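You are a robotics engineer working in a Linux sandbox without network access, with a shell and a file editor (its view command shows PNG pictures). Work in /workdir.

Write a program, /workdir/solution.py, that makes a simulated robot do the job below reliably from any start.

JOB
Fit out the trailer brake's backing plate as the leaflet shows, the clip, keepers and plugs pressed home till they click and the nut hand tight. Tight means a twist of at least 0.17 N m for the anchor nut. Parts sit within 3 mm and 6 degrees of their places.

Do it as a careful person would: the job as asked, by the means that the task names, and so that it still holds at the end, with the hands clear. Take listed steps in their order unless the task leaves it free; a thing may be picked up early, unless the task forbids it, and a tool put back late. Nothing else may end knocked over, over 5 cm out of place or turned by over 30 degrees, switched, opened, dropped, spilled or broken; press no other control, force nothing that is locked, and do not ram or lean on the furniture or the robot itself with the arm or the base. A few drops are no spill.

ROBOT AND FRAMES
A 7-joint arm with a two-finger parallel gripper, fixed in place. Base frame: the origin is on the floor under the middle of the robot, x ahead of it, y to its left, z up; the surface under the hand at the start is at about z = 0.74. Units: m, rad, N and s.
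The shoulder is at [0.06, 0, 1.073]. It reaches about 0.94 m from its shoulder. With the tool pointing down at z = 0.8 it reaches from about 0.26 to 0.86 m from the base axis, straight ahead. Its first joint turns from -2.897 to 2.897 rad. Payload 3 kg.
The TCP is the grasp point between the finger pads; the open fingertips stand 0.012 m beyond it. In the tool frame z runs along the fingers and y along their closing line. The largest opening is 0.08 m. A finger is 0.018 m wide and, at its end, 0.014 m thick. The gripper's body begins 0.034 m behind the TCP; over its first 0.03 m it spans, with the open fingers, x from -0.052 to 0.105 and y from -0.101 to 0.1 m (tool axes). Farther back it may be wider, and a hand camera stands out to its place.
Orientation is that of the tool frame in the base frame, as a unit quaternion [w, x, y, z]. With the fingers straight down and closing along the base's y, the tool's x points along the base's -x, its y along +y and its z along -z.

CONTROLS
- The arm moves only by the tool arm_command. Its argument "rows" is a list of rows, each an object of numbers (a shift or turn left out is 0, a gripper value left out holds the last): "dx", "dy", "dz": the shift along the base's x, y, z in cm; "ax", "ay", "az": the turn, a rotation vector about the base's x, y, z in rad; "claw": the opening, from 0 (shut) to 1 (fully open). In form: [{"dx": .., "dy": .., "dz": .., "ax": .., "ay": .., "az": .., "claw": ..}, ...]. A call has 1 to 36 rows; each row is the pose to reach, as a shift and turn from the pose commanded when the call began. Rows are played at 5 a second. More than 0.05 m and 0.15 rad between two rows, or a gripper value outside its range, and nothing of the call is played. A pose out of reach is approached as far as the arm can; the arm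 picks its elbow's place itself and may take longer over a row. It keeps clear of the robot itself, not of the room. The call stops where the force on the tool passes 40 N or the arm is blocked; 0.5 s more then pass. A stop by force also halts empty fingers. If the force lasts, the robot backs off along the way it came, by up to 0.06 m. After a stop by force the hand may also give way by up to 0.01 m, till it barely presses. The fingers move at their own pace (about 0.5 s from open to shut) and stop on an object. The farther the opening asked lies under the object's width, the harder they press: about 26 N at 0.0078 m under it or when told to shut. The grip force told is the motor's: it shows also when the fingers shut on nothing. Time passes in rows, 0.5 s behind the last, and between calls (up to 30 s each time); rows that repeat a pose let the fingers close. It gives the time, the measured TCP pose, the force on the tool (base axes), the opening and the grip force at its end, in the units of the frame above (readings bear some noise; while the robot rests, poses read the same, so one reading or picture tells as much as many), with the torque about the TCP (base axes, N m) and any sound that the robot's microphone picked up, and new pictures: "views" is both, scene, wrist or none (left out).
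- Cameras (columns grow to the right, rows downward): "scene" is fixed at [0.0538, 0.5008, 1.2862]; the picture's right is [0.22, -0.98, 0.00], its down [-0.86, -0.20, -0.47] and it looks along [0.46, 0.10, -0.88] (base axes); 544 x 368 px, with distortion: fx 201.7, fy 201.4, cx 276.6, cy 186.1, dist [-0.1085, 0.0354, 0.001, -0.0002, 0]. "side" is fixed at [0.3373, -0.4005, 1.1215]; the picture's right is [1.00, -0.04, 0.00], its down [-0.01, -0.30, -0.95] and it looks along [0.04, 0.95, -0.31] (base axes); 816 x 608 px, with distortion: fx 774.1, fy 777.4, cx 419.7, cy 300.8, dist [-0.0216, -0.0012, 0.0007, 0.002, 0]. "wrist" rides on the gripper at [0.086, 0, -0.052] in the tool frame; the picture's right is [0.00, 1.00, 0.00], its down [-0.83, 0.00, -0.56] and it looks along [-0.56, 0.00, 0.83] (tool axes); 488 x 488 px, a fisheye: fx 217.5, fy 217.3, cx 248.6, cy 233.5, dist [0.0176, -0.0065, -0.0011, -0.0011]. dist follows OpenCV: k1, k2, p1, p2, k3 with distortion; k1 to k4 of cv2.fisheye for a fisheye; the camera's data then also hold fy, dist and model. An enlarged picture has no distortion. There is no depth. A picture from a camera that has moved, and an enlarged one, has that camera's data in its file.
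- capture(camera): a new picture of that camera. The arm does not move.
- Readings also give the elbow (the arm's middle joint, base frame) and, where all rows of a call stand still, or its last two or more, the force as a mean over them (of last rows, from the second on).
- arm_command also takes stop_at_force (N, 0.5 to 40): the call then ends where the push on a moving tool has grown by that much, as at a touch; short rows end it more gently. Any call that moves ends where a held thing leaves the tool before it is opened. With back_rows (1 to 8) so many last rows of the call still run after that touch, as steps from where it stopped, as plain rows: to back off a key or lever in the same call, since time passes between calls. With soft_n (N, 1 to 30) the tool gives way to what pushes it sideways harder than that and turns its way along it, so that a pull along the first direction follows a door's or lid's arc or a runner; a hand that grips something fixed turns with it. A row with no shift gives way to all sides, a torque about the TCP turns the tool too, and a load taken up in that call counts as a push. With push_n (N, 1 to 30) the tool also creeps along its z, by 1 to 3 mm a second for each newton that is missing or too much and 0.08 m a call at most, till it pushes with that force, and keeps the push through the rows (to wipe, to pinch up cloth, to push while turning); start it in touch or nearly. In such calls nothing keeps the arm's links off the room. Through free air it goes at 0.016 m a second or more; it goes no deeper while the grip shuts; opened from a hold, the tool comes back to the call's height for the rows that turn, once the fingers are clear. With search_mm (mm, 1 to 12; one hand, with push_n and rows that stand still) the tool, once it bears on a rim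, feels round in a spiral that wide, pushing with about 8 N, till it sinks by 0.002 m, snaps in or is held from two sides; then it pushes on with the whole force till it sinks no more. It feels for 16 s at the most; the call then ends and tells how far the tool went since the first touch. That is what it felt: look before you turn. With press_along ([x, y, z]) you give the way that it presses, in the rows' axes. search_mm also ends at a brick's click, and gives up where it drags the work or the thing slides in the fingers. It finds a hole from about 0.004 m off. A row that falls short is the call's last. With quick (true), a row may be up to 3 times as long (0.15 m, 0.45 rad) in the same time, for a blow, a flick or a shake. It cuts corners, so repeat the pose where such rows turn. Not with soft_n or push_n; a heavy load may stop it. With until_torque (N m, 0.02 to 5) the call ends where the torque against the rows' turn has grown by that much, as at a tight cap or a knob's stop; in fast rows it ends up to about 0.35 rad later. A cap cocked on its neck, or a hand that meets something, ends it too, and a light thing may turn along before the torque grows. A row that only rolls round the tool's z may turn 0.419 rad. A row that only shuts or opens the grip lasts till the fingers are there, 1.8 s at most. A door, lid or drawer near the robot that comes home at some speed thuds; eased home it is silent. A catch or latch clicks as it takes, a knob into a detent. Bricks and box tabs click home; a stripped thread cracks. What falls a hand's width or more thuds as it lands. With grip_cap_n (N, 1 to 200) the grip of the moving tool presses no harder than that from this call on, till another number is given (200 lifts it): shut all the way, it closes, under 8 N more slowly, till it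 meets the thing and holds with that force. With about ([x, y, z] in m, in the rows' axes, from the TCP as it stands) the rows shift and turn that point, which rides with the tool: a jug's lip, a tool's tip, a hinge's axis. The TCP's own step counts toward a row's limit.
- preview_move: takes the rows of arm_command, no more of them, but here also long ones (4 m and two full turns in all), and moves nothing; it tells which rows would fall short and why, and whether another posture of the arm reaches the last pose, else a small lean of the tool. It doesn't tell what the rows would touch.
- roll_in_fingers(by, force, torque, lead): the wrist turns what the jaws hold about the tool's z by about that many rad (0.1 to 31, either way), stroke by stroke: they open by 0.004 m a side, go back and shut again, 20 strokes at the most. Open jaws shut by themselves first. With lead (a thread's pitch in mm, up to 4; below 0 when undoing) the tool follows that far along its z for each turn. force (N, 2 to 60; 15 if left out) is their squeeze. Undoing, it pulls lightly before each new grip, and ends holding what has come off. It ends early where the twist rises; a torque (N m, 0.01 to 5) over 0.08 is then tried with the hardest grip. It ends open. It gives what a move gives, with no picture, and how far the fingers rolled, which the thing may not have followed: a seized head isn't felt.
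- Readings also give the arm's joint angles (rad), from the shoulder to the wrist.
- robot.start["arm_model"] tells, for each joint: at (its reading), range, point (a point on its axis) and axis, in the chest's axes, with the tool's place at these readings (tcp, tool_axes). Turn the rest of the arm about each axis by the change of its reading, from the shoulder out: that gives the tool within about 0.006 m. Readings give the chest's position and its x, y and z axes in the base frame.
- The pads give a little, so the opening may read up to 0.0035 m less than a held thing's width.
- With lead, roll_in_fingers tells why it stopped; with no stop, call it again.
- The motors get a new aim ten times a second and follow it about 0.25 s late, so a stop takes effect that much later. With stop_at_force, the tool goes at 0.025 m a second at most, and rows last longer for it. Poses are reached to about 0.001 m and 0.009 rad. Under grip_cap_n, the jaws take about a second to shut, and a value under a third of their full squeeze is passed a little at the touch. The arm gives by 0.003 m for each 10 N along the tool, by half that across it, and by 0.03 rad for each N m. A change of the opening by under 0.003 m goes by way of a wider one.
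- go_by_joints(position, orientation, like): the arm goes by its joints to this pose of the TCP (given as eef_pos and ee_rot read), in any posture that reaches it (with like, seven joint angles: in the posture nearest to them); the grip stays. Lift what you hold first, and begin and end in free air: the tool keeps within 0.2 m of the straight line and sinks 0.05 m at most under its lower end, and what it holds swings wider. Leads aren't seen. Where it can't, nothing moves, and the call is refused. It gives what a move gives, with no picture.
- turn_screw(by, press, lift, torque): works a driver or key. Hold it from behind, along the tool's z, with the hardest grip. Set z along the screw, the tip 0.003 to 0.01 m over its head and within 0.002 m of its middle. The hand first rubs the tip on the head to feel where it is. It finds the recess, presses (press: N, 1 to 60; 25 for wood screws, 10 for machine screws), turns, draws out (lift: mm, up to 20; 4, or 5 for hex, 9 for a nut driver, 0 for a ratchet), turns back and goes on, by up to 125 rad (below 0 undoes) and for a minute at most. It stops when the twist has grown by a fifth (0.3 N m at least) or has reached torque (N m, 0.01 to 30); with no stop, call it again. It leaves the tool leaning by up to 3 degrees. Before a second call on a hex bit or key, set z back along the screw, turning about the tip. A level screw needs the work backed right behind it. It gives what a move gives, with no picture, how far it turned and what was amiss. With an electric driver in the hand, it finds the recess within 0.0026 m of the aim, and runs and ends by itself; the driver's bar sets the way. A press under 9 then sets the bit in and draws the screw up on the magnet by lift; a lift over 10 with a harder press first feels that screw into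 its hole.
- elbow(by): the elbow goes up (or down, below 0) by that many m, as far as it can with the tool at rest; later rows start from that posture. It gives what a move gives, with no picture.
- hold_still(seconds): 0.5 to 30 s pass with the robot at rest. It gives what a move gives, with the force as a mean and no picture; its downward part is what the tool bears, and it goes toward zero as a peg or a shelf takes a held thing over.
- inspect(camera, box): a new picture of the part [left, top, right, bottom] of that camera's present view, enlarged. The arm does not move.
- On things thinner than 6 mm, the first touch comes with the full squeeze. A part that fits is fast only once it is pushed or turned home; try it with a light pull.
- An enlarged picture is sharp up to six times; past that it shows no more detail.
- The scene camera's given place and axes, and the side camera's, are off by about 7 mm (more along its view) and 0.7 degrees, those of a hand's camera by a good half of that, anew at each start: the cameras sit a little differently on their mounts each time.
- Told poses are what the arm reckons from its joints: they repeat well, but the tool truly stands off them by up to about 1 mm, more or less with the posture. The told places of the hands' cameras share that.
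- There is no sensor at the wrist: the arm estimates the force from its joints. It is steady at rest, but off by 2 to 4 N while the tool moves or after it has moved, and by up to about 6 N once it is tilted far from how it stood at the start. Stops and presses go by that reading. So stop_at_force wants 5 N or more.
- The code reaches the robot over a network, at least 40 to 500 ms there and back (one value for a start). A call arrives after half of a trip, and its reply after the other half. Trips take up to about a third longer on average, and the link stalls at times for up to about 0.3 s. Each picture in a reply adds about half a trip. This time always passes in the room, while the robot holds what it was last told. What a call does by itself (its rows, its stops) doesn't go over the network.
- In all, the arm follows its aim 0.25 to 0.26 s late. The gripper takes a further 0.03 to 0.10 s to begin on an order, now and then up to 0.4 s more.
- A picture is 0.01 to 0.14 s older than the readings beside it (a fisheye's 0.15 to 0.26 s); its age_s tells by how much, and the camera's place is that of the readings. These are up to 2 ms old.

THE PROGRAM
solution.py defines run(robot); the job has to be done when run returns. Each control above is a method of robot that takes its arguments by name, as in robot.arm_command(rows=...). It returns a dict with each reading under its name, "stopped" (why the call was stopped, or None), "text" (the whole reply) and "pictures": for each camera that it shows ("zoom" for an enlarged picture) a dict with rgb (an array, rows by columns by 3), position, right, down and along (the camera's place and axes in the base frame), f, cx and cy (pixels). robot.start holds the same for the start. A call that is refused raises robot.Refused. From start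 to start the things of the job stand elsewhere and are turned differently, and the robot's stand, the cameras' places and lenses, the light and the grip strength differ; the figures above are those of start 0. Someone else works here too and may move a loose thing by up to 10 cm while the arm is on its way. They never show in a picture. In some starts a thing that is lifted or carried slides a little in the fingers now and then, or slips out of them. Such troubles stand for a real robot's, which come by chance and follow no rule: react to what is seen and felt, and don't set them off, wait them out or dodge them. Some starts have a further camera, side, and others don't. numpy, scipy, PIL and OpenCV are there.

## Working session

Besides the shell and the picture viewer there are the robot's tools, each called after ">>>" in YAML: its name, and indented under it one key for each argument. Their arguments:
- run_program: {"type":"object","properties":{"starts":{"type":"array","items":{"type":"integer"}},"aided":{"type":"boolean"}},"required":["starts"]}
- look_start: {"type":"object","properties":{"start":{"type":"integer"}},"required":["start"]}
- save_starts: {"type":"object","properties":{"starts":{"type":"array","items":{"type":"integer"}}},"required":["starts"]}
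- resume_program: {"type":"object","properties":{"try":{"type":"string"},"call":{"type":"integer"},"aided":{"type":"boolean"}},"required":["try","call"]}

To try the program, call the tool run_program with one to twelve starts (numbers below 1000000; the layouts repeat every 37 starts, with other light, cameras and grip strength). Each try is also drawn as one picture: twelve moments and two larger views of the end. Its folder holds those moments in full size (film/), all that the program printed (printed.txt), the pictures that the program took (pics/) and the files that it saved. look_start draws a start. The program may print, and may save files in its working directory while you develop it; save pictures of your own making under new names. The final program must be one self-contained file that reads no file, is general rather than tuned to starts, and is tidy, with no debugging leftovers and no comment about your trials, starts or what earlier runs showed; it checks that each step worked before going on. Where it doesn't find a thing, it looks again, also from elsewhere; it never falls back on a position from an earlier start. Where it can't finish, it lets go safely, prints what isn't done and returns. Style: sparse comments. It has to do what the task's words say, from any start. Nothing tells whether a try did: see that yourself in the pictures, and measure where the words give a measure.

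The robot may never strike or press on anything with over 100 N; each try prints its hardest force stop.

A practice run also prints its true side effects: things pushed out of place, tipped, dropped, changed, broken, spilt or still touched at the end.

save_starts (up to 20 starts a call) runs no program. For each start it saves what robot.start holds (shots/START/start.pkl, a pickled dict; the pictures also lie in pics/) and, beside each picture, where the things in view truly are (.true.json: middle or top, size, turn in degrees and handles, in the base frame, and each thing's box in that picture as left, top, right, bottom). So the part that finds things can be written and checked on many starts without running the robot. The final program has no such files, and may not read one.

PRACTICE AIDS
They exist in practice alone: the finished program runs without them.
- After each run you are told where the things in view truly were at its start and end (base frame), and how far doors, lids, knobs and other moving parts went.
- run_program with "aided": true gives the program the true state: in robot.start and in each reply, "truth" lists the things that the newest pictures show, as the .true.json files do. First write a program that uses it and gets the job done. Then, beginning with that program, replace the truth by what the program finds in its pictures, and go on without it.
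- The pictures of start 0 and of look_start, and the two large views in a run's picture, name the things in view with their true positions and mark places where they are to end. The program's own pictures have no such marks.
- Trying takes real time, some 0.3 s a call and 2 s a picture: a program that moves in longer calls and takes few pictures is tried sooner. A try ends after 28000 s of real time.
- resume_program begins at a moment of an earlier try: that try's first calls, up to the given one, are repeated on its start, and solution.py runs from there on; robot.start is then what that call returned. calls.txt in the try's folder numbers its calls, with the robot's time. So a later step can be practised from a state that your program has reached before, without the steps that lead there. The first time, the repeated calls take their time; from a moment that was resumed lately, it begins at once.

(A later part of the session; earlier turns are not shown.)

```bash
cd /workdir && cat src/e_plan.py src/b_models.py
```

```text
# ---------------------------------------------------------------- planning grasps

MARGINS = (1 * MM, 2 * MM, 4 * MM, 7 * MM)
CRAMPED = {1 * MM: 0.7, 2 * MM: 0.25, 4 * MM: 0.08, 7 * MM: 0.0}
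FLIPPED = pose(R=rot(np.pi * X))

# The round band that the fingers take: its radius and its ends along the axis, in mm.
BANDS = {"green spring": (10.9, -4.5, 4.5), "magnet": (24.9, -10, 9), "clip": (9, -6.8, 6), "plug": (10.95, -2.45, 7.5),
         "seat": (10.95, -2.7, 2.7), "red spring": (8.45, -9, 9), "keeper": (10.95, -5.4, 4.6),
         "washer": (21.95, -1.6, 1.6), "nut": (11.1, -5, 5), "adjuster": (7, 13, 31)}


def spun(angle):
    return pose(R=rot(angle * Z))


class Obstacles:
    """The heights that the hand has to stay above."""

    def __init__(self, bench, without=None, extra=None):
        self.into = inv(bench.plate)
        self.heights = bench.heights(without)
        if extra is not None:
            bench.stamp(self.heights, bench.local(extra))
        self.grown = [cv2.dilate(self.heights, disc(margin)) for margin in MARGINS]

    def depth(self, T, points, margin=0):
        """How far the points at T dip into the obstacles, widened by that one of the margins."""
        local = apply(self.into @ T, points)
        return (self.grown[margin][cells(local)] - local[:, 2]).max()

    def room(self, T, *gaps):
        """The widest margin that the hand at T keeps, or 0."""
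        points, corners = hand_points(*gaps)
        if self.depth(T, corners) > -0.7 * MM:
            return 0
        local = apply(self.into @ T, points)
        index, lowest = cells(local), local[:, 2] - 0.7 * MM
        kept = 0
        for margin, grown in zip(MARGINS, self.grown):
            if (grown[index] > lowest).any():
                break
            kept = margin
        return kept


class Grasp:
    """The tool's pose in the part's frame, and the width between the pads."""

    def __init__(self, G, width, cost, spins=(0.0,), slant=0.0, askew=0.0):
        self.G, self.width, self.cost, self.spins, self.slant = G, width, cost, spins, slant
        self.askew = pose(R=rot(askew * X))
        self.span = width + 0.02 * abs(np.sin(askew))


class Reach:
    """A chosen grasp: the tool's pose in the part's frame before and after the fingers shut."""

    def __init__(self, part, grasp, T, opening):
        self.before = inv(part.T) @ T
        self.after = self.before @ inv(grasp.askew)
        self.width, self.opening = grasp.width, opening


def band_grasps(kind, slants, corners=False):
    """Grasps across a round part, with the tool at these slants to the part's axis."""
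    radius, low, high = np.array(BANDS[kind.name]) * MM
    along = np.linspace(-0.5, 0.5, 21) * (high - low)
    spins = np.radians(np.arange(30 * corners, 360, 60 if kind.name == "nut" else 15))
    width = 2 * radius / np.cos(np.pi / 6 * corners)
    grasps = []
    for slant in np.radians(slants):
        R = STRAIGHT_DOWN @ rot(slant * Y)
        for x in (0, -3, 3, -6, 6) if abs(slant) > 0.45 else (0,):
            for z in (2, 4, 6, 7.5, 9, 10, 10.6, 11.2) if x == 0 else (6, 9, 10.6):
                spot = np.array([x, 0, z]) * MM
                line = spot + along[:, None] * R[2]
                length = ((abs(line[:, 0]) < 8 * MM) & (abs(line[:, 2] - 3.5 * MM) < 8.2 * MM)).mean() * (high - low)
                if length >= min(0.6 * (high - low), 6 * MM):
                    cost = 1.5 * max(0, 1 - length / min(high - low, 0.016)) + 0.02 * abs(x) + 0.01 * z + 0.6 * corners
                    grasps.append(Grasp(pose((low + high) / 2 * Z - R @ spot, R), width, cost, spins, slant))
    return grasps


def end_grasps(width, back, cost=0.0):
    """Grasps on two faces square to a round part's axis, the pads' tips so far back from the axis."""
    R = np.array([Y, Z, X]).T
    return [Grasp(pose(-R[:, 2] * (FINGERTIP + back), R @ rot(turn * Z)), width, cost, np.radians(np.arange(0, 360, 10)))
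            for turn in (0, np.pi)]


def arc_grasps(kind, slants, askews=(0,)):
    """Grasps across the lever's bow or a shoe's rim; askew ones tip the part as the fingers shut."""
    if kind.name == "lever":
        angles, best, radius, tips, width = np.arange(141, 241, 2), 195, 59.9 * MM, 1.2 * MM, 18 * MM
    else:
        angles, best, radius, tips, width = np.arange(-39, 55, 3), 6, 121.7 * MM, 23.2 * MM, 7 * MM
    if kind.name == "brown shoe":
        angles, best = 180 - angles, 180 - best
    grasps = []
    for angle, turn, slant, askew in itertools.product(angles, (-90, 90), np.radians(slants), np.radians(askews)):
        R = attitude(np.radians(angle + turn)) @ rot(slant * Y)
        tip = radius * heading(np.radians(angle)) + (tips + 9 * MM * abs(np.sin(slant)) + 0.02 * abs(np.sin(askew))) * Z
        cost = min(((angle - best) / 25) ** 2, abs(angle - best) / 25) + 2 * abs(slant) + 3 * abs(askew)
        grasps.append(Grasp(pose(tip - FINGERTIP * R[:, 2], R), width, cost, askew=askew))
    return grasps


def fitting_grasps(kind):
    """The grasps in which a part can be put in its place."""
    if not kind.round:
        return [grasp for grasp in arc_grasps(kind, (0, -12, 12, -24, 24)) if grasp.cost < 1.5]
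    if kind.name == "adjuster":
        return end_grasps(5.8 * MM, 8.2 * MM)
    grasps = band_grasps(kind, (0,) if kind.name in ("nut", "washer") else (0, -8, 8, -16, 16))
    for grasp in grasps:
        grasp.cost += 4 * abs(grasp.slant)
    return grasps


def moving_grasps(kind):
    """All grasps that hold a part, each with a guess at the cost of the pose it can be set down in."""
    if not kind.round:
        return [(0, grasp) for grasp in arc_grasps(kind, (0, -15, 15, -30, 30, 45), (0, -12, 12, -24, 24))]
    slants = range(-100, 101, 5) if kind.reversible else range(-180, 180, 5)
    grasps = band_grasps(kind, slants) + band_grasps(kind, slants, True) * (kind.name == "nut")
    if kind.name == "adjuster":
        return [(0, grasp) for grasp in grasps + fitting_grasps(kind)]
    beyond = [max(grasp.slant - 0.8, -0.5 - grasp.slant, 0) for grasp in grasps]
    ends = end_grasps(np.ptp(kind.cloud[:, 2]), -5 * MM, 0.8) if kind.radius < 0.02 else []
    return [(2 * round(b / 1.57 + 0.3) + 6 * min(b % 1.57, 0.3) ** 2, grasp) for b, grasp in zip(beyond, grasps)] + [
        (2, grasp) for grasp in ends]


def way_out(T):
    """The most upward direction in which open fingers leave a part."""
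    return unit(Z - T[2, 1] * T[:3, 1])


def levelled(kind, T):
    """A round part's pose, turned about its own axis till its y is level."""
    return T @ spun(bearing(T[2, :3])) if kind.round and kind.name != "nut" and abs(T[2, 2]) < 0.999 else T


def at_rest(kind, T):
    """The attitude into which a part falls when it is let go on a level surface."""
    if kind.round:
        rest = np.round(angle_between(T[:3, 2], Z) / (np.pi / 2)) * np.pi / 2
        axis = np.sin(rest) * unit(T[:3, 2] * [1, 1, 0]) + np.cos(rest) * Z
        return pose(T[:3, 3], swing(T[:3, 2], axis) @ T[:3, :3])
    return pose(apply(T, kind.middle), swing(T[:3, 2], Z) @ T[:3, :3]) @ pose(-kind.middle)


class Planner:
    def __init__(self, arm, bench):
        self.arm, self.bench = arm, bench
        self.failed = []

    def strain(self, T):
        """The cost of a tool pose for the arm, infinite if it is out of reach."""
        if T[2, 2] > -0.45 or not self.arm.reaches(T):
            return np.inf
        spare, _, sway, roll = self.arm.posture(T)
        tried = sum(norm(difference(T, F) * [1, 1, 1, 0.04, 0.04, 0.04]) < 0.012 for F in self.failed)
        return (0.5 * (1 + T[2, 2]) + 10 * max(0, 0.03 - spare) + 0.1 * sway ** 2 + 0.015 * abs(roll - self.arm.roll)
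                + 0.6 * tried)

    def holds(self, obstacles, kind, poses, width, bound):
        """Those of the tool poses that are free and cheaper than the bound: cost, pose and opening to use."""
        found = []
        for T in poses:
            if T[2, 2] > -0.45:
                continue
            best = bound, None
            for spare, extra in ((8 * MM, 0), (4.5 * MM, 0.3)):
                gaps = (width + spare, width)[:1 + (kind.round and kind.name != "adjuster")]
                room = obstacles.room(T, *gaps)
                if room and abs(T[2, 1]) > 0.05:
                    room = min([room] + [obstacles.room(shifted(T, d * way_out(T)), gaps[0]) for d in (0.008, 0.025)])
                if room and CRAMPED[room] + extra < best[0]:
                    best = CRAMPED[room] + extra, gaps[0]
                if room > 1.5 * MM:
                    break
            cost = best[0] + self.strain(T) if best[1] else bound
            if cost < bound:
                found.append((cost, T, best[1]))
        return sorted(found, key=lambda hold: hold[0]) + [(np.inf, None, None)]

    def taking(self, obstacles, kind, T, grasp, bound):
        sides = [T] + [T @ FLIPPED] * kind.reversible
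        poses = [levelled(kind, side) @ spun(spin) @ grasp.G @ grasp.askew for side in sides for spin in grasp.spins]
        return self.holds(obstacles, kind, poses, grasp.span, bound)[0]

    def placing(self, obstacles, kind, goal, G, width):
        """The best tool pose that has a part, held with G, in its place."""
        if kind.name == "adjuster":
            down = goal @ spun(bearing(-goal[2, :3]))
            poses = [down @ side @ spun(-bearing(G[:3, 2])) @ G for side in (np.eye(4), FLIPPED)]
        elif kind.round:
            G = FLIPPED @ G if kind.reversible and G[2, 2] > 0 else G
            poses = [goal @ spun(spin) @ G for spin in np.radians(np.arange(0, 360, 10))]
        else:
            poses = [goal @ G]
        return self.holds(obstacles, kind, poses, width, 9)[0]

    def around_goal(self, part, goal):
        return Obstacles(self.bench, part, None if part.kind.round else apply(goal, part.kind.cloud))

    def around_part(self, part):
        """The obstacles for taking a part, and the part as it rests on the map."""
        gap = self.bench.gap(part.kind, part.T)
        resting = Part(part.kind, shifted(part.T, -gap * Z) if gap < 2 * MM else part.T)
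        return Obstacles(self.bench, part, None if part.kind.round else apply(resting.T, part.kind.cloud)), resting

    def direct(self, part, goal):
        """How to take the part so that it can go straight to its place."""
        (here, resting), there = self.around_part(part), self.around_goal(part, goal)
        best = 3.0, None
        for grasp in sorted(fitting_grasps(part.kind), key=lambda grasp: grasp.cost):
            if grasp.cost >= best[0]:
                break
            cost, T, opening = self.taking(here, part.kind, resting.T, grasp, best[0] - grasp.cost)
            if T is not None:
                cost += grasp.cost + self.placing(there, part.kind, goal, grasp.G, grasp.width)[0]
                if cost < best[0]:
                    best = cost, Reach(resting, grasp, T, opening)
        return best[1]

    def indirect(self, part):
        """How to take the part so that it can be set down more handily."""
        kind = part.kind
        (here, resting), there = self.around_part(part), Obstacles(self.bench, part)
        takes, bound = [], np.inf
        for guess, grasp in sorted(moving_grasps(kind), key=lambda option: option[0] + option[1].cost):
            if grasp.cost + guess > bound:
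                break
            cost, T, opening = self.taking(here, kind, resting.T, grasp, 3)
            if T is not None:
                takes.append((cost + grasp.cost + guess, cost + grasp.cost, Reach(resting, grasp, T, opening)))
                bound = min(bound, takes[-1][0] + 0.8)
        spots = self.free_spots(there, kind, part.centre)[:3]
        best = np.inf, None
        for _, cost, reach in sorted(takes, key=lambda take: take[0])[:20]:
            cost += self.laying(there, spots, kind, reach.after, reach.width, hasty=True)[0]
            if cost < best[0]:
                best = cost, reach
        return best[1]

    def free_spots(self, obstacles, kind, near):
        """Flat, open places within easy reach, the best first."""
        heights = obstacles.heights
        steps = cv2.dilate(heights, np.ones((3, 3))) - cv2.erode(heights, np.ones((3, 3))) > 1.5 * MM
        flat, wide = (cv2.distanceTransform((~mask).astype(np.uint8), cv2.DIST_L2, 3)[::8, ::8] * CELL
                      for mask in (steps | (heights > BOARD + MM), heights > BOARD + 6 * MM))
        grid = np.dstack([*np.mgrid[:MAP_SIZE[0]:8, :MAP_SIZE[1]:8] * CELL + MAP_CORNER[:, None, None], heights[::8, ::8]])
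        points = apply(self.bench.plate, grid)
        out = norm((points - self.arm.shoulder)[..., :2])
        worth = np.minimum(wide, 0.11) - 0.03 * norm(points - near) - 0.3 * np.maximum(abs(out - 0.58) - 0.08, 0)
        worth[(flat < min(kind.radius, 0.06) + 0.012) | (out > 0.75) | (out < 0.34) | (abs(grid[..., 0]) > 0.5)
              | (abs(grid[..., 1] - 0.04) > 0.2)] = -9
        spots = []
        while len(spots) < 10 and worth.max() > -9:
            spots.append(points[np.unravel_index(worth.argmax(), worth.shape)])
            worth[norm(points - spots[-1]) < 0.04] = -9
        return spots

    def next_take(self, obstacles, kind, T):
        """The cost of taking up a part again that was let go at T, in a grasp that brings it on."""
        T = at_rest(kind, T)
        T = shifted(T, -self.bench.gap(kind, T) * Z)
        if kind.round and kind.name != "adjuster" and abs(T[2, 2]) < 0.5:
            grasps = band_grasps(kind, (-40, 56), kind.name == "nut")
            grasps = [grasp for grasp in grasps if grasp.cost < 1 and abs(inv(grasp.G)[0, 3]) < 3 * MM][::2]
        else:
            grasps = sorted(fitting_grasps(kind), key=lambda grasp: grasp.cost)[:8]
        best = 2.5
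        for grasp in grasps:
            best = min(best, self.taking(obstacles, kind, T, grasp, best)[0])
            if best < 0.3:
                break
        return best

    def laying(self, obstacles, spots, kind, G, width, hasty=False):
        """How to set down a part held with G as near upright as can be: the cost, the tool's pose and the opening."""
        if kind.reversible and G[2, 2] > 0:
            G = FLIPPED @ G
        rests = [(np.pi / 2, 0)] if kind.name == "adjuster" else [(0, 0), (np.pi / 2, 2), (np.pi, 4)][:3 if kind.round else 1]
        options = []
        for tilt in np.radians(np.arange(-40, 54, 3)):
            R = attitude(0) @ rot(tilt * Y)
            lean = angle_between((R @ G[:3, :3].T)[:, 2], Z)
            options += [(cost + 6 * (lean - rest) ** 2 + 0.2 * tilt ** 2, R) for rest, cost in rests if abs(lean - rest) < 0.35]
        best = np.inf, None, None
        for cost, R in sorted(options, key=lambda option: option[0]):
            body = apply(pose(R=R) @ inv(G), kind.sparse)
            foot = np.r_[apply(pose(R=R) @ inv(G), kind.middle)[:2], body[:, 2].min()]
            tips, corners = (points @ R[2] - foot[2] for points in (FINGER_POINTS, hand_points(width)[1]))
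            drop = max(1.2 * MM - tips.min(), 0)
            cost += 120 * drop
            if drop > 4 * MM or corners.min() + drop < -8 * MM:
                continue
            for k, spot in enumerate(spots):
                bound = best[0] - cost - 0.03 * k - 0.3
                if bound < 0:
                    break
                poses = [pose(spot + drop * Z, rot(yaw * Z)) @ pose(-foot, R) for yaw in np.radians(np.arange(0, 360, 30))]
                poses = [T for T in poses if obstacles.depth(T @ inv(G), kind.sparse, 2) < MM]
                for found, T, opening in self.holds(obstacles, kind, poses, width, bound)[:-1]:
                    found += cost + 0.03 * k
                    if found < best[0] - 0.3:
                        found += 0 if hasty else self.next_take(obstacles, kind, T @ inv(G))
                        best = min(best, (found, T, opening), key=lambda option: option[0])
        return best


# ---------------------------------------------------------------- the brake
# Plate frame, in mm: origin in the middle of the plate's face, y toward its TOP mark.

TABLE_TO_PLATE = 20.7 * MM
TABLE, BOARD = -TABLE_TO_PLATE, -11.7 * MM
BOARD_X, BOARD_Y = (-0.399, 0.399), (-0.179, 0.147)
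TABLE_X, TABLE_Y = (-0.58, 0.62), (-0.217, 0.55)
HOLD_PINS = [(-98.6, 0.0), (98.6, 0.0)]
SHOE_PINS = [(-62.0, 79.4), (62.0, 79.4)]
SOCKETS = [(50.6, 35.4), (59.7, -16.0)]
GUIDES = [(-38.4, -26.9), (-59.6, -41.7)]
LEVER_PIN, POST, STUD, CRADLE = (-15.5, 57.95), (0.0, -60.0), (0.0, 101.8), (0.0, -103.5)


def cradle(x, y, z):
    pieces = []
    for side in (-1, 1):
        xs = (x + 4.9 * side, x + 11 * side)
        pieces.append(block(xs, (y - 11.7, y + 11.7), (z, z + 11)))
        for end in (-1, 1):
            pieces.append(block(xs, (y + 7.8 * end, y + 11.7 * end), (z + 11, z + 20)))
            pieces.append(block(xs, (y + 10.4 * end, y + 11.7 * end), (z + 20, z + 24.4)))
    return pieces


def plate_pieces():
    pieces = [ring(35.6, 131.7, -0.1, 0, n=40), ring(131.9, 134.9, -3, 5.5, n=32),
              rod(16.1, 0, 22.2, at=STUD), rod(6.25, 22.2, 41.8, 1.2, at=STUD, n=24),
              rod(4.55, 0, 24.1, 1.2, at=LEVER_PIN, n=24)]
    for at in HOLD_PINS:
        pieces += [rod(9.05, 0, 18.5, at=at, n=24), rod(3.15, 18.5, 58.2, 0.85, at=at, n=16)]
    for at in SHOE_PINS:
        pieces += [rod(9.05, 0, 18.5, at=at, n=24), rod(5.0, 18.5, 30.2, 1.2, at=at, n=24)]
    pieces += [ring(6.3, 10.9, 0, 7.8, at=at) for at in SOCKETS]
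    pieces += [lathe([(0, 0), (2.95, 0), (2.95, 10), (1.1, 14), (0, 14)], at=at, n=12) for at in GUIDES]
    return pieces + cradle(*CRADLE, 0)


def holder_pieces():
    """The wooden rests and pegs of the kit's board."""
    low, high = BOARD / MM, BOARD / MM + 8
    pieces = cradle(301, -141, low) + [block((163, 177), (-154, -97), (low, high)),
                                       rod(4.2, low, low + 10, at=(-170, -75), n=12)]
    for x in (168, 215):
        pieces += [ring(6.3, 10, low, high, at=(x, -55), n=16), rod(2.7, low, low + 10, at=(x, 55), n=8),
                   block((x - 5, x + 5), (94, 127), (low, high))]
    for angle in (130, 180, 258):
        pieces += moved(pose((-0.1595, 0.0495, 0), rot(np.radians(angle) * Z)), [block((43, 74), (-5, 5), (low, high))])
    return pieces


def coil(inner, outer, height, bend):
    h, c = height / 2, bend
    right = [(outer - c, -h), (outer - 0.3 * c, 0.3 * c - h), (outer, c - h),
             (outer, h - c), (outer - 0.3 * c, h - 0.3 * c), (outer - c, h)]
    return [lathe(right + [(inner + outer - r, z) for r, z in right[::-1]], smooth=True)]


def cap(outer, inner, height, depth):
    h = height / 2
    return [lathe([(inner, -h), (outer, -h), (outer, h - 0.8), (outer - 0.8, h), (0, h), (0, depth - h),
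                   (inner, depth - h)])]


def hexagon(flats, bore, height):
    r, h = flats / 2, height / 2
    v, q, drawn = lathe([(bore, -h), (r, -h), (r, 1 - h), (r, h - 1), (r, h), (bore, h)], n=24)
    side = np.isin(np.arange(len(v)) % 6, (2, 3))
    v[side, :2] /= np.cos(np.arctan2(v[side, 1], v[side, 0]) % (np.pi / 3) - np.pi / 6)[:, None]
    return [(v, q, lambda a, b: a % 6 in (0, 1, 4, 5) if a // 6 != b // 6 else a % 24 == 2 and b == a + 1)]


def shoe(side, lining):
    def arc(a, b):
        return (a, b) if side > 0 else (180 - b, 180 - a)
    pin = side > 0
    return [ring(84.8, 118.2, 18.5, 21.6, arc=arc(-64.9, 78), n=28),
            ring(118.2, 120.3, 0, 39.8, arc=arc(-63.3, 70.1), n=28),
            ring(120.3, 125.2, 0.8, 39, arc=arc(*lining), n=28),
            ring(3.73, 3.74, 18.5, 21.62, at=HOLD_PINS[pin], n=16),
            ring(5.62, 5.63, 18.5, 21.62, at=SHOE_PINS[pin], n=16)]


PLATE = Shape(plate_pieces())
PLATE_FITTINGS = Shape(plate_pieces()[2:])
PLATE_CENTRE = Shape([ring(35.6, 35.7, -0.1, 0, n=40)])
PLATE_ROUGHLY = Shape([ring(35.6, 35.7, -0.1, 0, n=40)] + [ring(6.3, 10.9, 7.7, 7.8, at=at) for at in SOCKETS])
HOLDERS = Shape(holder_pieces())
LEAFLET = Shape([block((-210, 210), (0, 190), (0, 1))]
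                + moved(pose(R=rot(np.pi / 3 * X)), [block((-210, 210), (0, 297), (-2, 0))]))


class Kind:
    """A sort of part. Round ones are centred, with z up their axis; the others lie in the plate's frame."""

    def __init__(self, name, pieces, materials, count=1, round_=True, reversible=False, tilts=(0, 180)):
        self.name, self.materials, self.count = name, materials.split(), count
        self.round, self.reversible, self.tilts = round_, reversible, tilts
        self.shape = Shape(pieces)
        self.cloud = self.shape.cloud(0.9 * MM if round_ else 1.3 * MM)
        self.sparse = self.cloud[::len(self.cloud) // 500 + 1]
        self.middle = (self.cloud.min(0) + self.cloud.max(0)) / 2
        self.centred = Shape(moved(pose(-self.middle), pieces))
        self.radius = norm(self.cloud - self.middle).max()
        self.scale = 0.006 * np.sqrt(self.radius)
        self.templates = {}
        self.lining = self.cloud[(abs(norm(self.cloud[:, :2]) - 0.123) < MM) & (self.cloud[:, 2] > 0.038)][::5]


KINDS = {kind.name: kind for kind in [
    Kind("brown shoe", shoe(-1, (-40, 56.1)), "dark steel", round_=False),
    Kind("grey shoe", shoe(1, (-58, 66.2)), "dark steel", round_=False),
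    Kind("lever", [ring(50.9, 68.9, 0, 8, arc=(112, 263), n=24), ring(5.1, 11, 0, 8, at=LEVER_PIN),
                   rod(12, 0, 8, at=POST), rod(5.05, 8, 51, 1.2, at=POST, n=24)], "gold", round_=False),
    Kind("magnet", [lathe([(5.6, -10), (24.9, -10), (24.9, 9), (23, 10), (18.8, 10), (11.05, 10), (6.8, 10),
                           (5.6, 8.8)], n=48)], "copper steel dark"),
    Kind("adjuster", [lathe([(0, -39.8), (6.2, -39.8), (7, -39), (7, -2.9), (13.7, -2.9), (13.7, 2.9), (7, 2.9),
                             (7, 39), (6.2, 39.8), (0, 39.8)])], "steel gold", reversible=True, tilts=(60, 90)),
    Kind("washer", [ring(6.85, 21.95, -1.6, 1.6, n=48)], "steel", reversible=True, tilts=(0, 50)),
    Kind("keeper", cap(10.95, 3.9, 10.8, 8.5), "gold", count=2),
    Kind("plug", [lathe([(0, -9.5), (5, -9.5), (5.75, -8.7), (5.75, -2.45), (10.95, -2.45), (10.95, 7.5), (9, 9.5),
                         (0, 9.5)])], "dark", count=2),
    Kind("red spring", coil(4.0, 8.45, 21.6, 1.9), "red", count=2, reversible=True, tilts=(0, 90)),
    Kind("green spring", coil(5.8, 10.9, 12.2, 2.4), "green", reversible=True, tilts=(0, 90)),
    Kind("seat", [ring(3.7, 10.95, -2.7, 2.7)], "steel", count=2, reversible=True, tilts=(0, 90)),
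    Kind("clip", cap(9.0, 5.8, 13.6, 10.8), "steel"),
    Kind("nut", hexagon(22.2, 6.5, 12), "steel", reversible=True, tilts=(0, 90)),
]}


# ---------------------------------------------------------------- the hand, in the tool frame

CAMERA_PITCH = np.arctan2(0.5626, 0.8267)
CAMERA_MOUNT = pose((0.0865, 0, -0.052), rot(-CAMERA_PITCH * Y) @ rot(np.pi / 2 * Z))
FINGERTIP = 12 * MM
FULLY_OPEN = 0.08
PALM = [block((-19, 19), (-101, 101), (-50, -34)), block((-27, 27), (-101, 101), (-108, -50))]


def finger_pieces(side, gap):
    y = gap / 2 / MM
    return [block((-9, 9), (side * y, side * (y + 14)), (-5.5, 12)),
            block((-10, 10), (side * (y + 8), side * (y + 20)), (-13, -5.5)),
            block((-10.5, 10.5), (side * (y + 12), side * (y + 26)), (-34, -13))]


def hand_shape(gap):
    """What of the hand can stand in the wrist camera's view."""
    return Shape(finger_pieces(1, gap - 1.5 * MM) + finger_pieces(-1, gap - 1.5 * MM) + PALM)


FINGER_POINTS = Shape(finger_pieces(1, 0)).cloud(3 * MM)
BODY_POINTS = Shape([block((-21, 21), (-103, 103), (-50, -32)), block((-29, 29), (-103, 103), (-108, -50)),
                     block((-54, -27), (-27, 27), (-82, -42)), block((-46, 46), (-50, 50), (-200, -108)),
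                     block((-55, 55), (-55, 55), (-270, -200)),
                     block((27, 70), (-7, 7), (-105, -62))]
                    + moved(CAMERA_MOUNT, [block((-15, 15), (-12, 15), (-28, 2))])).cloud(7 * MM)


@functools.cache
def hand_points(*gaps):
    """Points on the hand with the fingers at each of these openings, and the corners among them."""
    points = np.vstack([(FINGER_POINTS + gap / 2 * Y) * [1, side, 1] for gap in gaps for side in (-1, 1)] + [BODY_POINTS])
    return points, points[ConvexHull(points).vertices]
```

```bash
cd /workdir && cat src/d_see.py
```

```text
# ---------------------------------------------------------------- finding the plate

def blue_centre(view, level):
    """Where the blue disc in the plate's middle lies on the given level, and which way its label is."""
    tones = view.tones(0.8)
    best = None
    for bluer in np.arange(0.25, 0.75, 0.07):
        blue = (tones[..., 2] - tones[..., 0] > bluer) & (tones[..., 2] - tones[..., 1] > 0.4 * bluer)
        count, labels = cv2.connectedComponents(cv2.morphologyEx(blue.astype(np.uint8), cv2.MORPH_OPEN, np.ones((3, 3))))
        for k in range(1, count):
            px = np.argwhere(labels == k)[:, ::-1]
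            if not 60 < len(px) < 9000 or not view.inside(px, 2).all():
                continue
            flat = view.on_level(px, level)[:, :2].astype(np.float32)
            centre, radius = cv2.minEnclosingCircle(flat)
            filled = cv2.contourArea(cv2.convexHull(flat / MM)) * MM ** 2 / (np.pi * radius ** 2)
            error = abs(np.log(radius / 0.035)) + abs(filled - 0.85)
            if error < 0.35 and (best is None or error < best[0]):
                best = error, np.r_[centre, level], radius
    if best is None:
        return None
    _, centre, radius = best
    around = np.array([heading(a) for a in np.radians(np.arange(0, 360, 4))])
    px = view.project(centre + radius * np.linspace(0.55, 0.85, 6)[:, None, None] * around)
    red = sample(tones, px)[..., 0].mean(0)
    white = np.maximum(red - np.median(red) - 0.15, 0)
    return (centre, bearing(white @ around)) if white.any() else None


def fit_plate_and_mount(views, T, mount_error, stages):
    """Fits the plate's pose and the error of the camera's mounting together."""
    prior = T
    sigma = np.r_[0.02, 0.02, 0.001, 0.0005, 0.0005, 0.2, [0.006] * 3, [0.007] * 3]
    for shape, reach in stages:
        for view in views:
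            view.cam = view.told @ mount_error
        terms = [edge_terms(view, shape, T, reach, with_camera=True) for view in views]
        step = robust_step(terms, reach, np.r_[difference(T, prior), difference(mount_error, np.eye(4))], sigma)
        T, mount_error = nudged(T, step[:6]), mount_error @ nudged(np.eye(4), step[6:])
    for view in views:
        view.cam = view.told @ mount_error
    return T, mount_error


def plate_grey(views, plate):
    """The colour of the plate's face in this light."""
    face = apply(plate, [r * heading(a) for r in (0.05, 0.08, 0.115) for a in np.arange(0, 2 * np.pi, 0.1)])
    return np.median(np.vstack([sample(v.rgb, v.project(face[v.sees(face)])[None])[0] for v in views]), 0)


# ---------------------------------------------------------------- what stands on the table

CELL = 1 * MM
MAP_CORNER, MAP_SIZE = np.array([-0.68, -0.34]), (1400, 900)


def cells(points):
    index = ((points[..., :2] - MAP_CORNER) / CELL + 0.5).astype(np.int32)
    return np.clip(index[..., 0], 0, MAP_SIZE[0] - 1), np.clip(index[..., 1], 0, MAP_SIZE[1] - 1)


def disc(radius):
    n = int(round(radius / CELL))
    return (norm(np.mgrid[-n:n + 1, -n:n + 1].T) <= n + 0.3).astype(np.uint8)


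class Part:
    def __init__(self, kind, T, quality=1.0):
        self.kind, self.T, self.quality = kind, T, quality
        self.fitted = self.confirmed = False
        self.tries = 0

    @property
    def centre(self):
        return apply(self.T, self.kind.middle)


class Bench:
    """The table as a map of heights in the plate's frame, with the parts that were seen on it."""

    def __init__(self, plate):
        self.plate, self.parts, self.leaflet = plate, [], None
        self.fixed = np.full(MAP_SIZE, TABLE, np.float32)
        (u0, u1), (v0, v1) = cells(np.array([BOARD_X, BOARD_Y]).T)
        self.fixed[u0:u1 + 1, v0:v1 + 1] = BOARD
        for shape in (PLATE, HOLDERS):
            self.stamp(self.fixed, shape.cloud(0.8 * MM))
        self.fixed = cv2.morphologyEx(self.fixed, cv2.MORPH_CLOSE, np.ones((2, 2)))
        self.floor, self.reach_up = cv2.erode(self.fixed, disc(2 * MM)), cv2.dilate(self.fixed, disc(2 * MM))
        self.fixed[:, :cells(np.array([0, TABLE_Y[0] - 0.006]))[1]] = TABLE - 0.04

    @staticmethod
    def stamp(heights, points):
        np.maximum.at(heights, cells(points), points[:, 2].astype(np.float32))

    def local(self, points):
        return apply(inv(self.plate), points)

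    def add_leaflet(self, T):
        self.leaflet = T
        self.stamp(self.fixed, self.local(apply(T, LEAFLET.cloud(1.3 * MM))))

    def heights(self, without=None):
        heights = self.fixed.copy()
        for part in self.parts:
            if part is not without:
                self.stamp(heights, self.local(apply(part.T, part.kind.cloud)))
        return heights

    def gap(self, kind, T):
        """How far a part at T hangs above what it would rest on."""
        points = self.local(apply(T, kind.sparse))
        return (points[:, 2] - self.floor[cells(points)]).min()

    def settle(self, kind, T, eye):
        """T moved along the line of sight until the part rests."""
        ray = apply(T, kind.middle) - eye
        for _ in range(2):
            T = shifted(T, -ray * self.gap(kind, T) / ray[2])
        return T

    def bears(self, kind, T):
        """Whether a part at T is borne on all sides of its middle."""
        points, centre = self.local(apply(T, kind.cloud)), self.local(apply(T, kind.middle))
        touch = points[points[:, 2] < self.reach_up[cells(points)] + 1.2 * MM]
        if any(norm(p.centre - apply(T, kind.middle)) < p.kind.radius + kind.radius - 3 * MM for p in self.parts
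               if p.kind.round):
            return True
        return len(touch) > 2 and cv2.pointPolygonTest(cv2.convexHull((touch[:, :2] / MM).astype(np.float32)),
                                                       tuple(centre[:2] / MM), True) > -1

    def on_table(self, view, px):
        u, v, _ = np.moveaxis(self.local(view.on_level(px, self.plate[2, 3] + TABLE)), -1, 0)
        return (TABLE_X[0] < u) & (u < TABLE_X[1]) & (TABLE_Y[0] < v) & (v < TABLE_Y[1])

    def plain(self, view, px):
        """Which pixels have the board or the mat behind them, not the plate or the floor."""
        off_centre = norm(self.local(view.on_level(px, self.plate[2, 3] + 2 * MM)))
        return self.on_table(view, px) & (off_centre > 0.138)

    def blockers(self, centre, without=None):
        return [(p.kind.shape, p.T) for p in self.parts
                if p is not without and norm(p.centre - centre) < p.kind.radius + 0.07]


# ---------------------------------------------------------------- telling the parts in a picture

# Log red over green, log blue over green (both against the plate's grey), and their spread.
PAINTS = {"wood": (0.18, -0.345, 0.05), "mat": (-0.21, -0.175, 0.04), "neutral": (0.0, -0.03, 0.04),
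          "green": (-0.55, -0.475, 0.1), "gold": (0.2, -0.8, 0.08), "red": (1.03, -0.145, 0.15),
          "copper": (0.51, -0.265, 0.06), "blue": (-0.35, 0.4, 0.1)}


def materials(rgb, white):
    """For each material, how likely each pixel shows it."""
    tones = np.log(rgb.astype(np.float32) / white.astype(np.float32) + 0.05)
    red, blue, light = tones[..., 0] - tones[..., 1], tones[..., 2] - tones[..., 1], tones.mean(-1)
    like = {}
    for name, (r, b, spread) in PAINTS.items():
        warm, tint = (red - r - blue + b) / (spread + 0.05), (red - r + blue - b) / spread
        like[name] = 1 / (1 + (warm ** 2 + tint ** 2) / 8) ** 3
    total = sum(like.values())
    like = {name: value / total for name, value in like.items()}
    like["steel"] = like["neutral"] * np.clip((light + 1.1) / 0.5, 0, 1)
    like["dark"] = like["neutral"] * np.clip((-0.4 - light) / 0.35, 0, 1)
    return like


def probes(view, kind, T):
    """Pixel places on the part's edges, on its body, just outside it and on its smooth faces; the edges' angles."""
    px, normal = edge_pixels(view, T, *edge_points(kind.shape, *outline(view, kind.shape, T, 2.0)))
    mask = silhouette(view, kind.shape, T).astype(np.uint8)
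    lines = np.zeros_like(mask)
    lines[tuple(np.round(px).astype(int).T[::-1])] = 1
    body = cv2.erode(mask, np.ones((3, 3))) & silhouette(view, kind.shape, T, 0.55)
    outside = cv2.dilate(mask, np.ones((9, 9))) - cv2.dilate(mask, np.ones((5, 5)))
    smooth = mask > cv2.dilate(lines, disc(2 * CELL))
    areas = [np.argwhere(m)[::int(m.sum()) // 61 + 1, ::-1].astype(float) for m in (body, outside, smooth)]
    return [px] + areas, np.arctan2(normal[:, 1], normal[:, 0])


def round_probes(view, kind, T):
    """The same for a round part in the middle of a facing view, from a store of upright drawings."""
    C = inv(view.cam) @ T
    slant = int(round(np.degrees(np.arccos(np.clip(-C[2, 2], -1, 1))) / 4))
    distance = 1.3 ** round(np.log(C[2, 3]) / np.log(1.3))
    if (slant, distance) not in kind.templates:
        half = int(kind.radius / kind.scale * 1.15) + 8
        blank = View(dict(rgb=np.zeros((2 * half + 1, 2 * half + 1, 3), np.uint8), position=(0, 0, 0), right=X, down=Y,
                          along=Z, f=distance / kind.scale, cx=half, cy=half))
        groups, angle = probes(blank, kind, pose(distance * Z, rot(np.radians(180 - 4 * slant) * Y)))
        kind.templates[slant, distance] = [px - half for px in groups], angle
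    groups, angle = kind.templates[slant, distance]
    turn = bearing(C[:3, 2])
    R = rot(turn * Z)[:2, :2].T * view.focal[0] * kind.scale / C[2, 3]
    middle = view.pixels(C[:3, 3])
    return [px @ R + middle for px in groups], angle + turn


class Judge:
    """Scores poses of one kind of part by the edges and colours of a facing view."""

    def __init__(self, bench, view, kind, centre, reach):
        self.kind, self.reach = kind, int(reach / kind.scale)
        self.view = view = view.facing(centre, 1.2 * kind.radius + reach + 9 * kind.scale, kind.scale)
        tones = view.tones(0.6)
        slope = [cv2.Sobel(tones, -1, *d, ksize=3) / 8 for d in ((1, 0), (0, 1))]
        grey = [s.mean(-1) for s in slope]
        hue = [s - g[..., None] for s, g in zip(slope, grey)]
        xx, xy, yy = (grey[i] * grey[j] + 3 * (hue[i] * hue[j]).sum(-1) for i, j in ((0, 0), (0, 1), (1, 1)))
        power = xx + yy + 1e-9
        ridge = power / (power + 0.03 ** 2) * np.sqrt(power / cv2.dilate(power, np.ones((5, 5))))
        channels = [ridge * ((np.cos(a) ** 2 * xx + np.sin(2 * a) * xy + np.sin(a) ** 2 * yy) / power) ** 3
                    for a in np.arange(8) * np.pi / 8]
        like = materials(view.rgb, view.white)
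        own = np.minimum(sum(like[name] for name in kind.materials), 1)
        self.seen = view.known.copy()
        for shape, T in [view.hand] * bool(view.hand):
            self.seen &= ~silhouette(view, shape, T)
        beside = own.copy()
        if "steel" in kind.materials:
            grey = ~bench.plain(view, np.mgrid[:len(own), :len(own)].T)
            own[grey], beside[grey] = 0.6 * own[grey], 0.2
        for shape, T in view.blockers:
            taken = silhouette(view, shape, T)
            own[taken], beside[taken] = 0.3, 0.2
        self.channels = np.array([np.where(self.seen, c, unseen) for c, unseen in
                                  zip(channels + [own, beside, ridge ** 2], [0.3] * 8 + [0.5, 0.2, 0.1])], np.float32)

    def scan(self, marks, reach):
        """The best score of the probes within so many pixels, and the shift that gives it."""
        groups, angle = marks
        counts = [len(px) for px in groups]
        if min(counts[:2]) < 5:
            return 0.0, np.zeros(2)
        n = self.view.size[0]
        spots = np.clip(np.round(np.vstack(groups)).astype(int), reach, n - 1 - reach)
        channel = np.r_[np.round(angle * 8 / np.pi).astype(int) % 8, np.repeat([8, 9, 10], counts[1:])]
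        weight = np.repeat(np.array([0.65, 0.35, -0.3, -0.3 * (self.kind.radius < 0.03)]) / np.maximum(counts, 1), counts)
        shifts = np.mgrid[-reach:reach + 1, -reach:reach + 1].reshape(2, -1).T
        score = weight.astype(np.float32) @ self.channels.take(
            ((channel * n + spots[:, 1]) * n + spots[:, 0])[:, None] + (shifts[:, 1] * n + shifts[:, 0]))
        return float(score.max()), shifts[score.argmax()]

    def rate(self, T, reach=0):
        return self.scan(probes(self.view, self.kind, T), reach)[0]


def attitudes(kind):
    """The ways that a part may lie, and whether each is a leaning one."""
    if not kind.round:
        return [(rot(a * Z), False) for a in np.radians(np.arange(0, 360, 4))]
    step = np.radians(90 / np.ceil(kind.radius / (4.5 * kind.scale) * np.pi / 2))
    found = []
    for tilt in np.arange(0, np.pi + 1e-6, step):
        if kind.tilts[0] - 1 < np.degrees(tilt) < kind.tilts[1] + 1:
            span = np.pi if kind.reversible and np.sin(tilt) > 0.999 else 2 * np.pi
            turns = np.linspace(0, span, int(span * np.sin(tilt) / step) + 1, endpoint=False)
            found += [(rot(a * Z) @ rot(tilt * Y), abs(np.sin(2 * tilt)) > 0.01) for a in turns]
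    return found


def polish(views, kind, T, sigma, scale):
    """Refines a pose on facing views; sigma says how far it may stray."""
    close = [view.facing(apply(T, kind.middle), 1.15 * kind.radius + 12 * scale, scale) for view in views]
    reaches = [r for r in (14, 9, 6) if r * scale < 4.5 * kind.scale] + [4, 2.5, 2]
    centred = pose(-kind.middle)
    fit = refine(close, kind.centred, T @ inv(centred), reaches, sigma) @ centred
    if kind.round and kind.name != "nut":
        fit = pose(fit[:3, 3], swing(T[:3, 2], fit[:3, 2]) @ T[:3, :3])
    return fit


def greyness(views, points):
    """How far the pictures show these points as neither coloured nor wooden."""
    seen = [materials(sample(v.rgb, v.project(points[v.sees(points)])[None]), v.white)["neutral"][0]
            for v in views if v.sees(points).any()]
    return np.concatenate(seen + [[0.5]]).mean()


def recognise(bench, views, kind, near, reach, fine=False):
    """The likeliest pose of such a part within reach of a point."""
    judges = [Judge(bench, view, kind, near, reach) for view in views]
    first = judges[0]
    guesses = []
    for R, leaning in attitudes(kind):
        T = pose(near - R @ kind.middle, R)
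        score, shift = first.scan((round_probes if kind.round else probes)(first.view, kind, T), first.reach)
        guesses.append((score - 0.03 * leaning, leaning, shifted(T, first.view.cam[:3, :2] @ shift * kind.scale)))
    guesses.sort(key=lambda guess: -guess[0])
    results, tried = [], {False: [], True: []}
    for score, leaning, T in guesses:
        if score < guesses[0][0] - 0.12 or (results and score < 0.35):
            break
        mark = T[:3, 2 if kind.round else 0]
        if len(tried[leaning]) == 2 + fine or any(
                (abs(mark @ m) if kind.reversible else mark @ m) > 0.92 for m in tried[leaning]):
            continue
        tried[leaning].append(mark)
        T = bench.settle(kind, T, first.view.cam[:3, 3])
        tilt = 0.15 if leaning or kind.name == "adjuster" else 0.002 if kind.round else 0.04
        sigma = [0.005, 0.005, 0.002 if leaning else 0.001, tilt, tilt, 0.15]
        scale = kind.scale * (0.4 if fine else 0.7)
        for spin in (0, 0.35, 0.7) if kind.name == "nut" else (0,):
            fit = polish(views, kind, T @ pose(R=rot(spin * Z)), sigma, scale)
            if not kind.round:
                slid = [fit @ pose(R=rot(a * Z)) for a in np.radians(np.arange(-7.5, 8, 1.5))]
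                fit = polish(views, kind, max(slid, key=judges[-1].rate), sigma, scale)
            quality = np.mean([judge.rate(fit) for judge in judges])
            quality -= 0.015 * leaning + (0.07 if kind.round and not bench.bears(kind, fit) else 0)
            if "shoe" in kind.name:
                grey = greyness(views, apply(fit, kind.lining))
                quality += 0.2 * (grey - 0.5) * (1 if kind.name == "grey shoe" else -1)
            results.append(Part(kind, fit, quality))
    return max(results, key=lambda part: part.quality)


# ---------------------------------------------------------------- taking stock

class Mosaic:
    """The pictures laid side by side on one level of the plate's frame."""
    STEP = 2 * MM

    def __init__(self, bench, views, level):
        self.views = [view for view in views if view.dist is None]
        self.grid = np.dstack(np.meshgrid(np.arange(*TABLE_X, self.STEP), np.arange(TABLE_Y[0] - 0.02, 0.4, self.STEP)))
        self.points = apply(bench.plate, np.dstack([self.grid, np.full(self.grid.shape[:2], level)]))
        rgb = np.full(self.points.shape, 128, np.uint8)
        best = np.zeros(self.grid.shape[:2])
        self.source, self.plain = np.full(best.shape, -1), np.zeros(best.shape, bool)
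        self.px = np.zeros(self.grid.shape, int)
        for k, view in enumerate(self.views):
            u = bench.local(view.on_level(view.size * np.array([[0, 0], [0, 1], [1, 0], [1, 1]]), self.points[0, 0, 2]))[:, 0]
            strip = np.s_[:, slice(*np.searchsorted(self.grid[0, :, 0], [u.min(), u.max()]))]
            points = self.points[strip]
            if not points.size:
                continue
            px = view.project(points)
            worth = unit(view.cam[:3, 3] - points)[..., 2] * view.sees(points)
            take = worth > best[strip]
            rgb[strip][take] = sample(cv2.GaussianBlur(view.rgb, (0, 0), 1.0), px)[take]
            best[strip][take], self.source[strip][take], self.px[strip][take] = worth[take], k, px[take]
            self.plain[strip][take] = bench.plain(view, px[take])
        self.like = materials(rgb, views[0].white)
        self.open = self.source >= 0

    def explain(self, shape, T):
        """Strikes out what the shape covers."""
        for k, view in enumerate(self.views):
            mine = self.source == k
            if mine.any():
                mask = cv2.dilate(silhouette(view, shape, T).astype(np.uint8), np.ones((5, 5)))
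                self.open[mine] &= mask[self.px[mine][:, 1], self.px[mine][:, 0]] == 0

    def stencil(self, points, yaw, half):
        mask = np.zeros((2 * half + 1, 2 * half + 1), np.float32)
        spots = np.round(points[:, :2] @ rot(yaw * Z)[:2, :2].T / self.STEP).astype(int) + half
        mask[spots[:, 1], spots[:, 0]] = 1
        return mask

    def seeds(self, kind, area, count):
        """Places with enough of the part's colours."""
        own = (np.minimum(sum(self.like[name] for name in kind.materials), 1) * self.open * area).astype(np.float32)
        if kind.round:
            fit = np.subtract(*(cv2.GaussianBlur(own, (0, 0), k * kind.radius / self.STEP) for k in (0.45, 1.3)))
        else:
            stencils = (self.stencil(kind.cloud - kind.middle, yaw, int(kind.radius / self.STEP) + 2)
                        for yaw in np.arange(0, 2 * np.pi, 0.25))
            fit = 0
            for stencil in stencils:
                fit = np.maximum(fit, cv2.filter2D(own, -1, stencil / stencil.sum(), borderType=cv2.BORDER_CONSTANT) - 0.3)
        found = []
        while len(found) < count and fit.max() > 0.1:
            at = np.unravel_index(fit.argmax(), fit.shape)
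            found.append(self.points[at])
            fit[norm(self.grid - self.grid[at]) < 1.3 * kind.radius] = 0
        return found


def find_leaflet(bench, views):
    """The leaflet's pose, from where its lower edge meets the mat."""
    mosaic = Mosaic(bench, views, TABLE)
    behind = mosaic.grid[..., 1] > BOARD_Y[1] + 0.005
    paper = ((1 - 2 * mosaic.like["mat"]) * (mosaic.open & behind)).astype(np.float32)
    u, v = np.mgrid[-0.24:0.24:MM, -0.02:0.04:MM].reshape(2, -1)
    within = (abs(u) < 0.21) & (v > 0)
    best = 0.25, None
    for yaw in np.arange(-0.8, 0.8, 0.03):
        inner, outer = (mosaic.stencil(np.c_[u, v][m], yaw, 124) for m in (within, ~within))
        fit = cv2.filter2D(paper, -1, 0.5 * (inner / inner.sum() - outer / outer.sum()), borderType=cv2.BORDER_CONSTANT)
        at = np.unravel_index(fit.argmax(), fit.shape)
        if fit[at] > best[0]:
            best = fit[at], pose(mosaic.points[at], bench.plate[:3, :3] @ rot(yaw * Z))
    return best[1]


def best_views(views, kind, centre):
    """The pictures that show most of a part's surroundings, the sharper and steeper ones first."""
    around = centre + kind.radius * np.array([0 * Z] + [heading(a) for a in np.arange(8) * np.pi / 4])
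    ranked = sorted(((v.sees(around, 6).mean(), unit(v.cam[:3, 3] - centre)[2] - 0.3 * (v.dist is not None), k)
                     for k, v in enumerate(views)), reverse=True)
    return [views[k] for n, (share, worth, k) in enumerate(ranked) if n == 0 or (
        share > (0.9 if kind.round else 0.3) and worth > 0.6 and views[k].dist is None)][:2 if kind.round else 3]


RIVALS = [("brown shoe", "grey shoe"), ("lever",), ("magnet",), ("washer",), ("adjuster",), ("keeper",),
          ("red spring",), ("green spring",), ("plug", "seat", "clip", "nut")]
CONVINCING = 0.4


def take_stock(bench, views):
    """Finds the loose parts anew, but for those that were seen closely and are still there."""
    bench.parts = [p for p in bench.parts if p.fitted or p.confirmed and Judge(
        bench, best_views(views, p.kind, p.centre)[0], p.kind, p.centre, 0).rate(p.T, 2) > CONVINCING]
    mosaic = Mosaic(bench, views, BOARD + 9 * MM)
    for shape, T in [(p.kind.shape, p.T) for p in bench.parts] + [(LEAFLET, bench.leaflet)] * (bench.leaflet is not None):
        mosaic.explain(shape, T)

    def missing(kind):
        return kind.count - sum(part.kind is kind for part in bench.parts)

    mosaic.explain(PLATE_FITTINGS, bench.plate)
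    for area in (mosaic.plain, norm(mosaic.grid) < 0.145):
        for names in RIVALS:
            kinds = [KINDS[name] for name in names if missing(KINDS[name])]
            candidates = []
            for kind in kinds:
                for seed in mosaic.seeds(kind, area, sum(map(missing, kinds)) + (2 if kind.round else 0)):
                    chosen = best_views(views, kind, seed)
                    for view in chosen:
                        view.blockers = bench.blockers(seed) if kind.round else []
                    candidates.append(recognise(bench, chosen, kind, seed, 0.35 * kind.radius + 0.004))
            for part in sorted(candidates, key=lambda part: -part.quality):
                clash = any(norm((part.centre - p.centre)[:2]) < (0.015 if part.kind.round else 0.04)
                            for p in bench.parts if p.kind.name in names)
                if part.quality > CONVINCING and missing(part.kind) and not clash:
                    bench.parts.append(part)
                    mosaic.explain(part.kind.shape, part.T)
```

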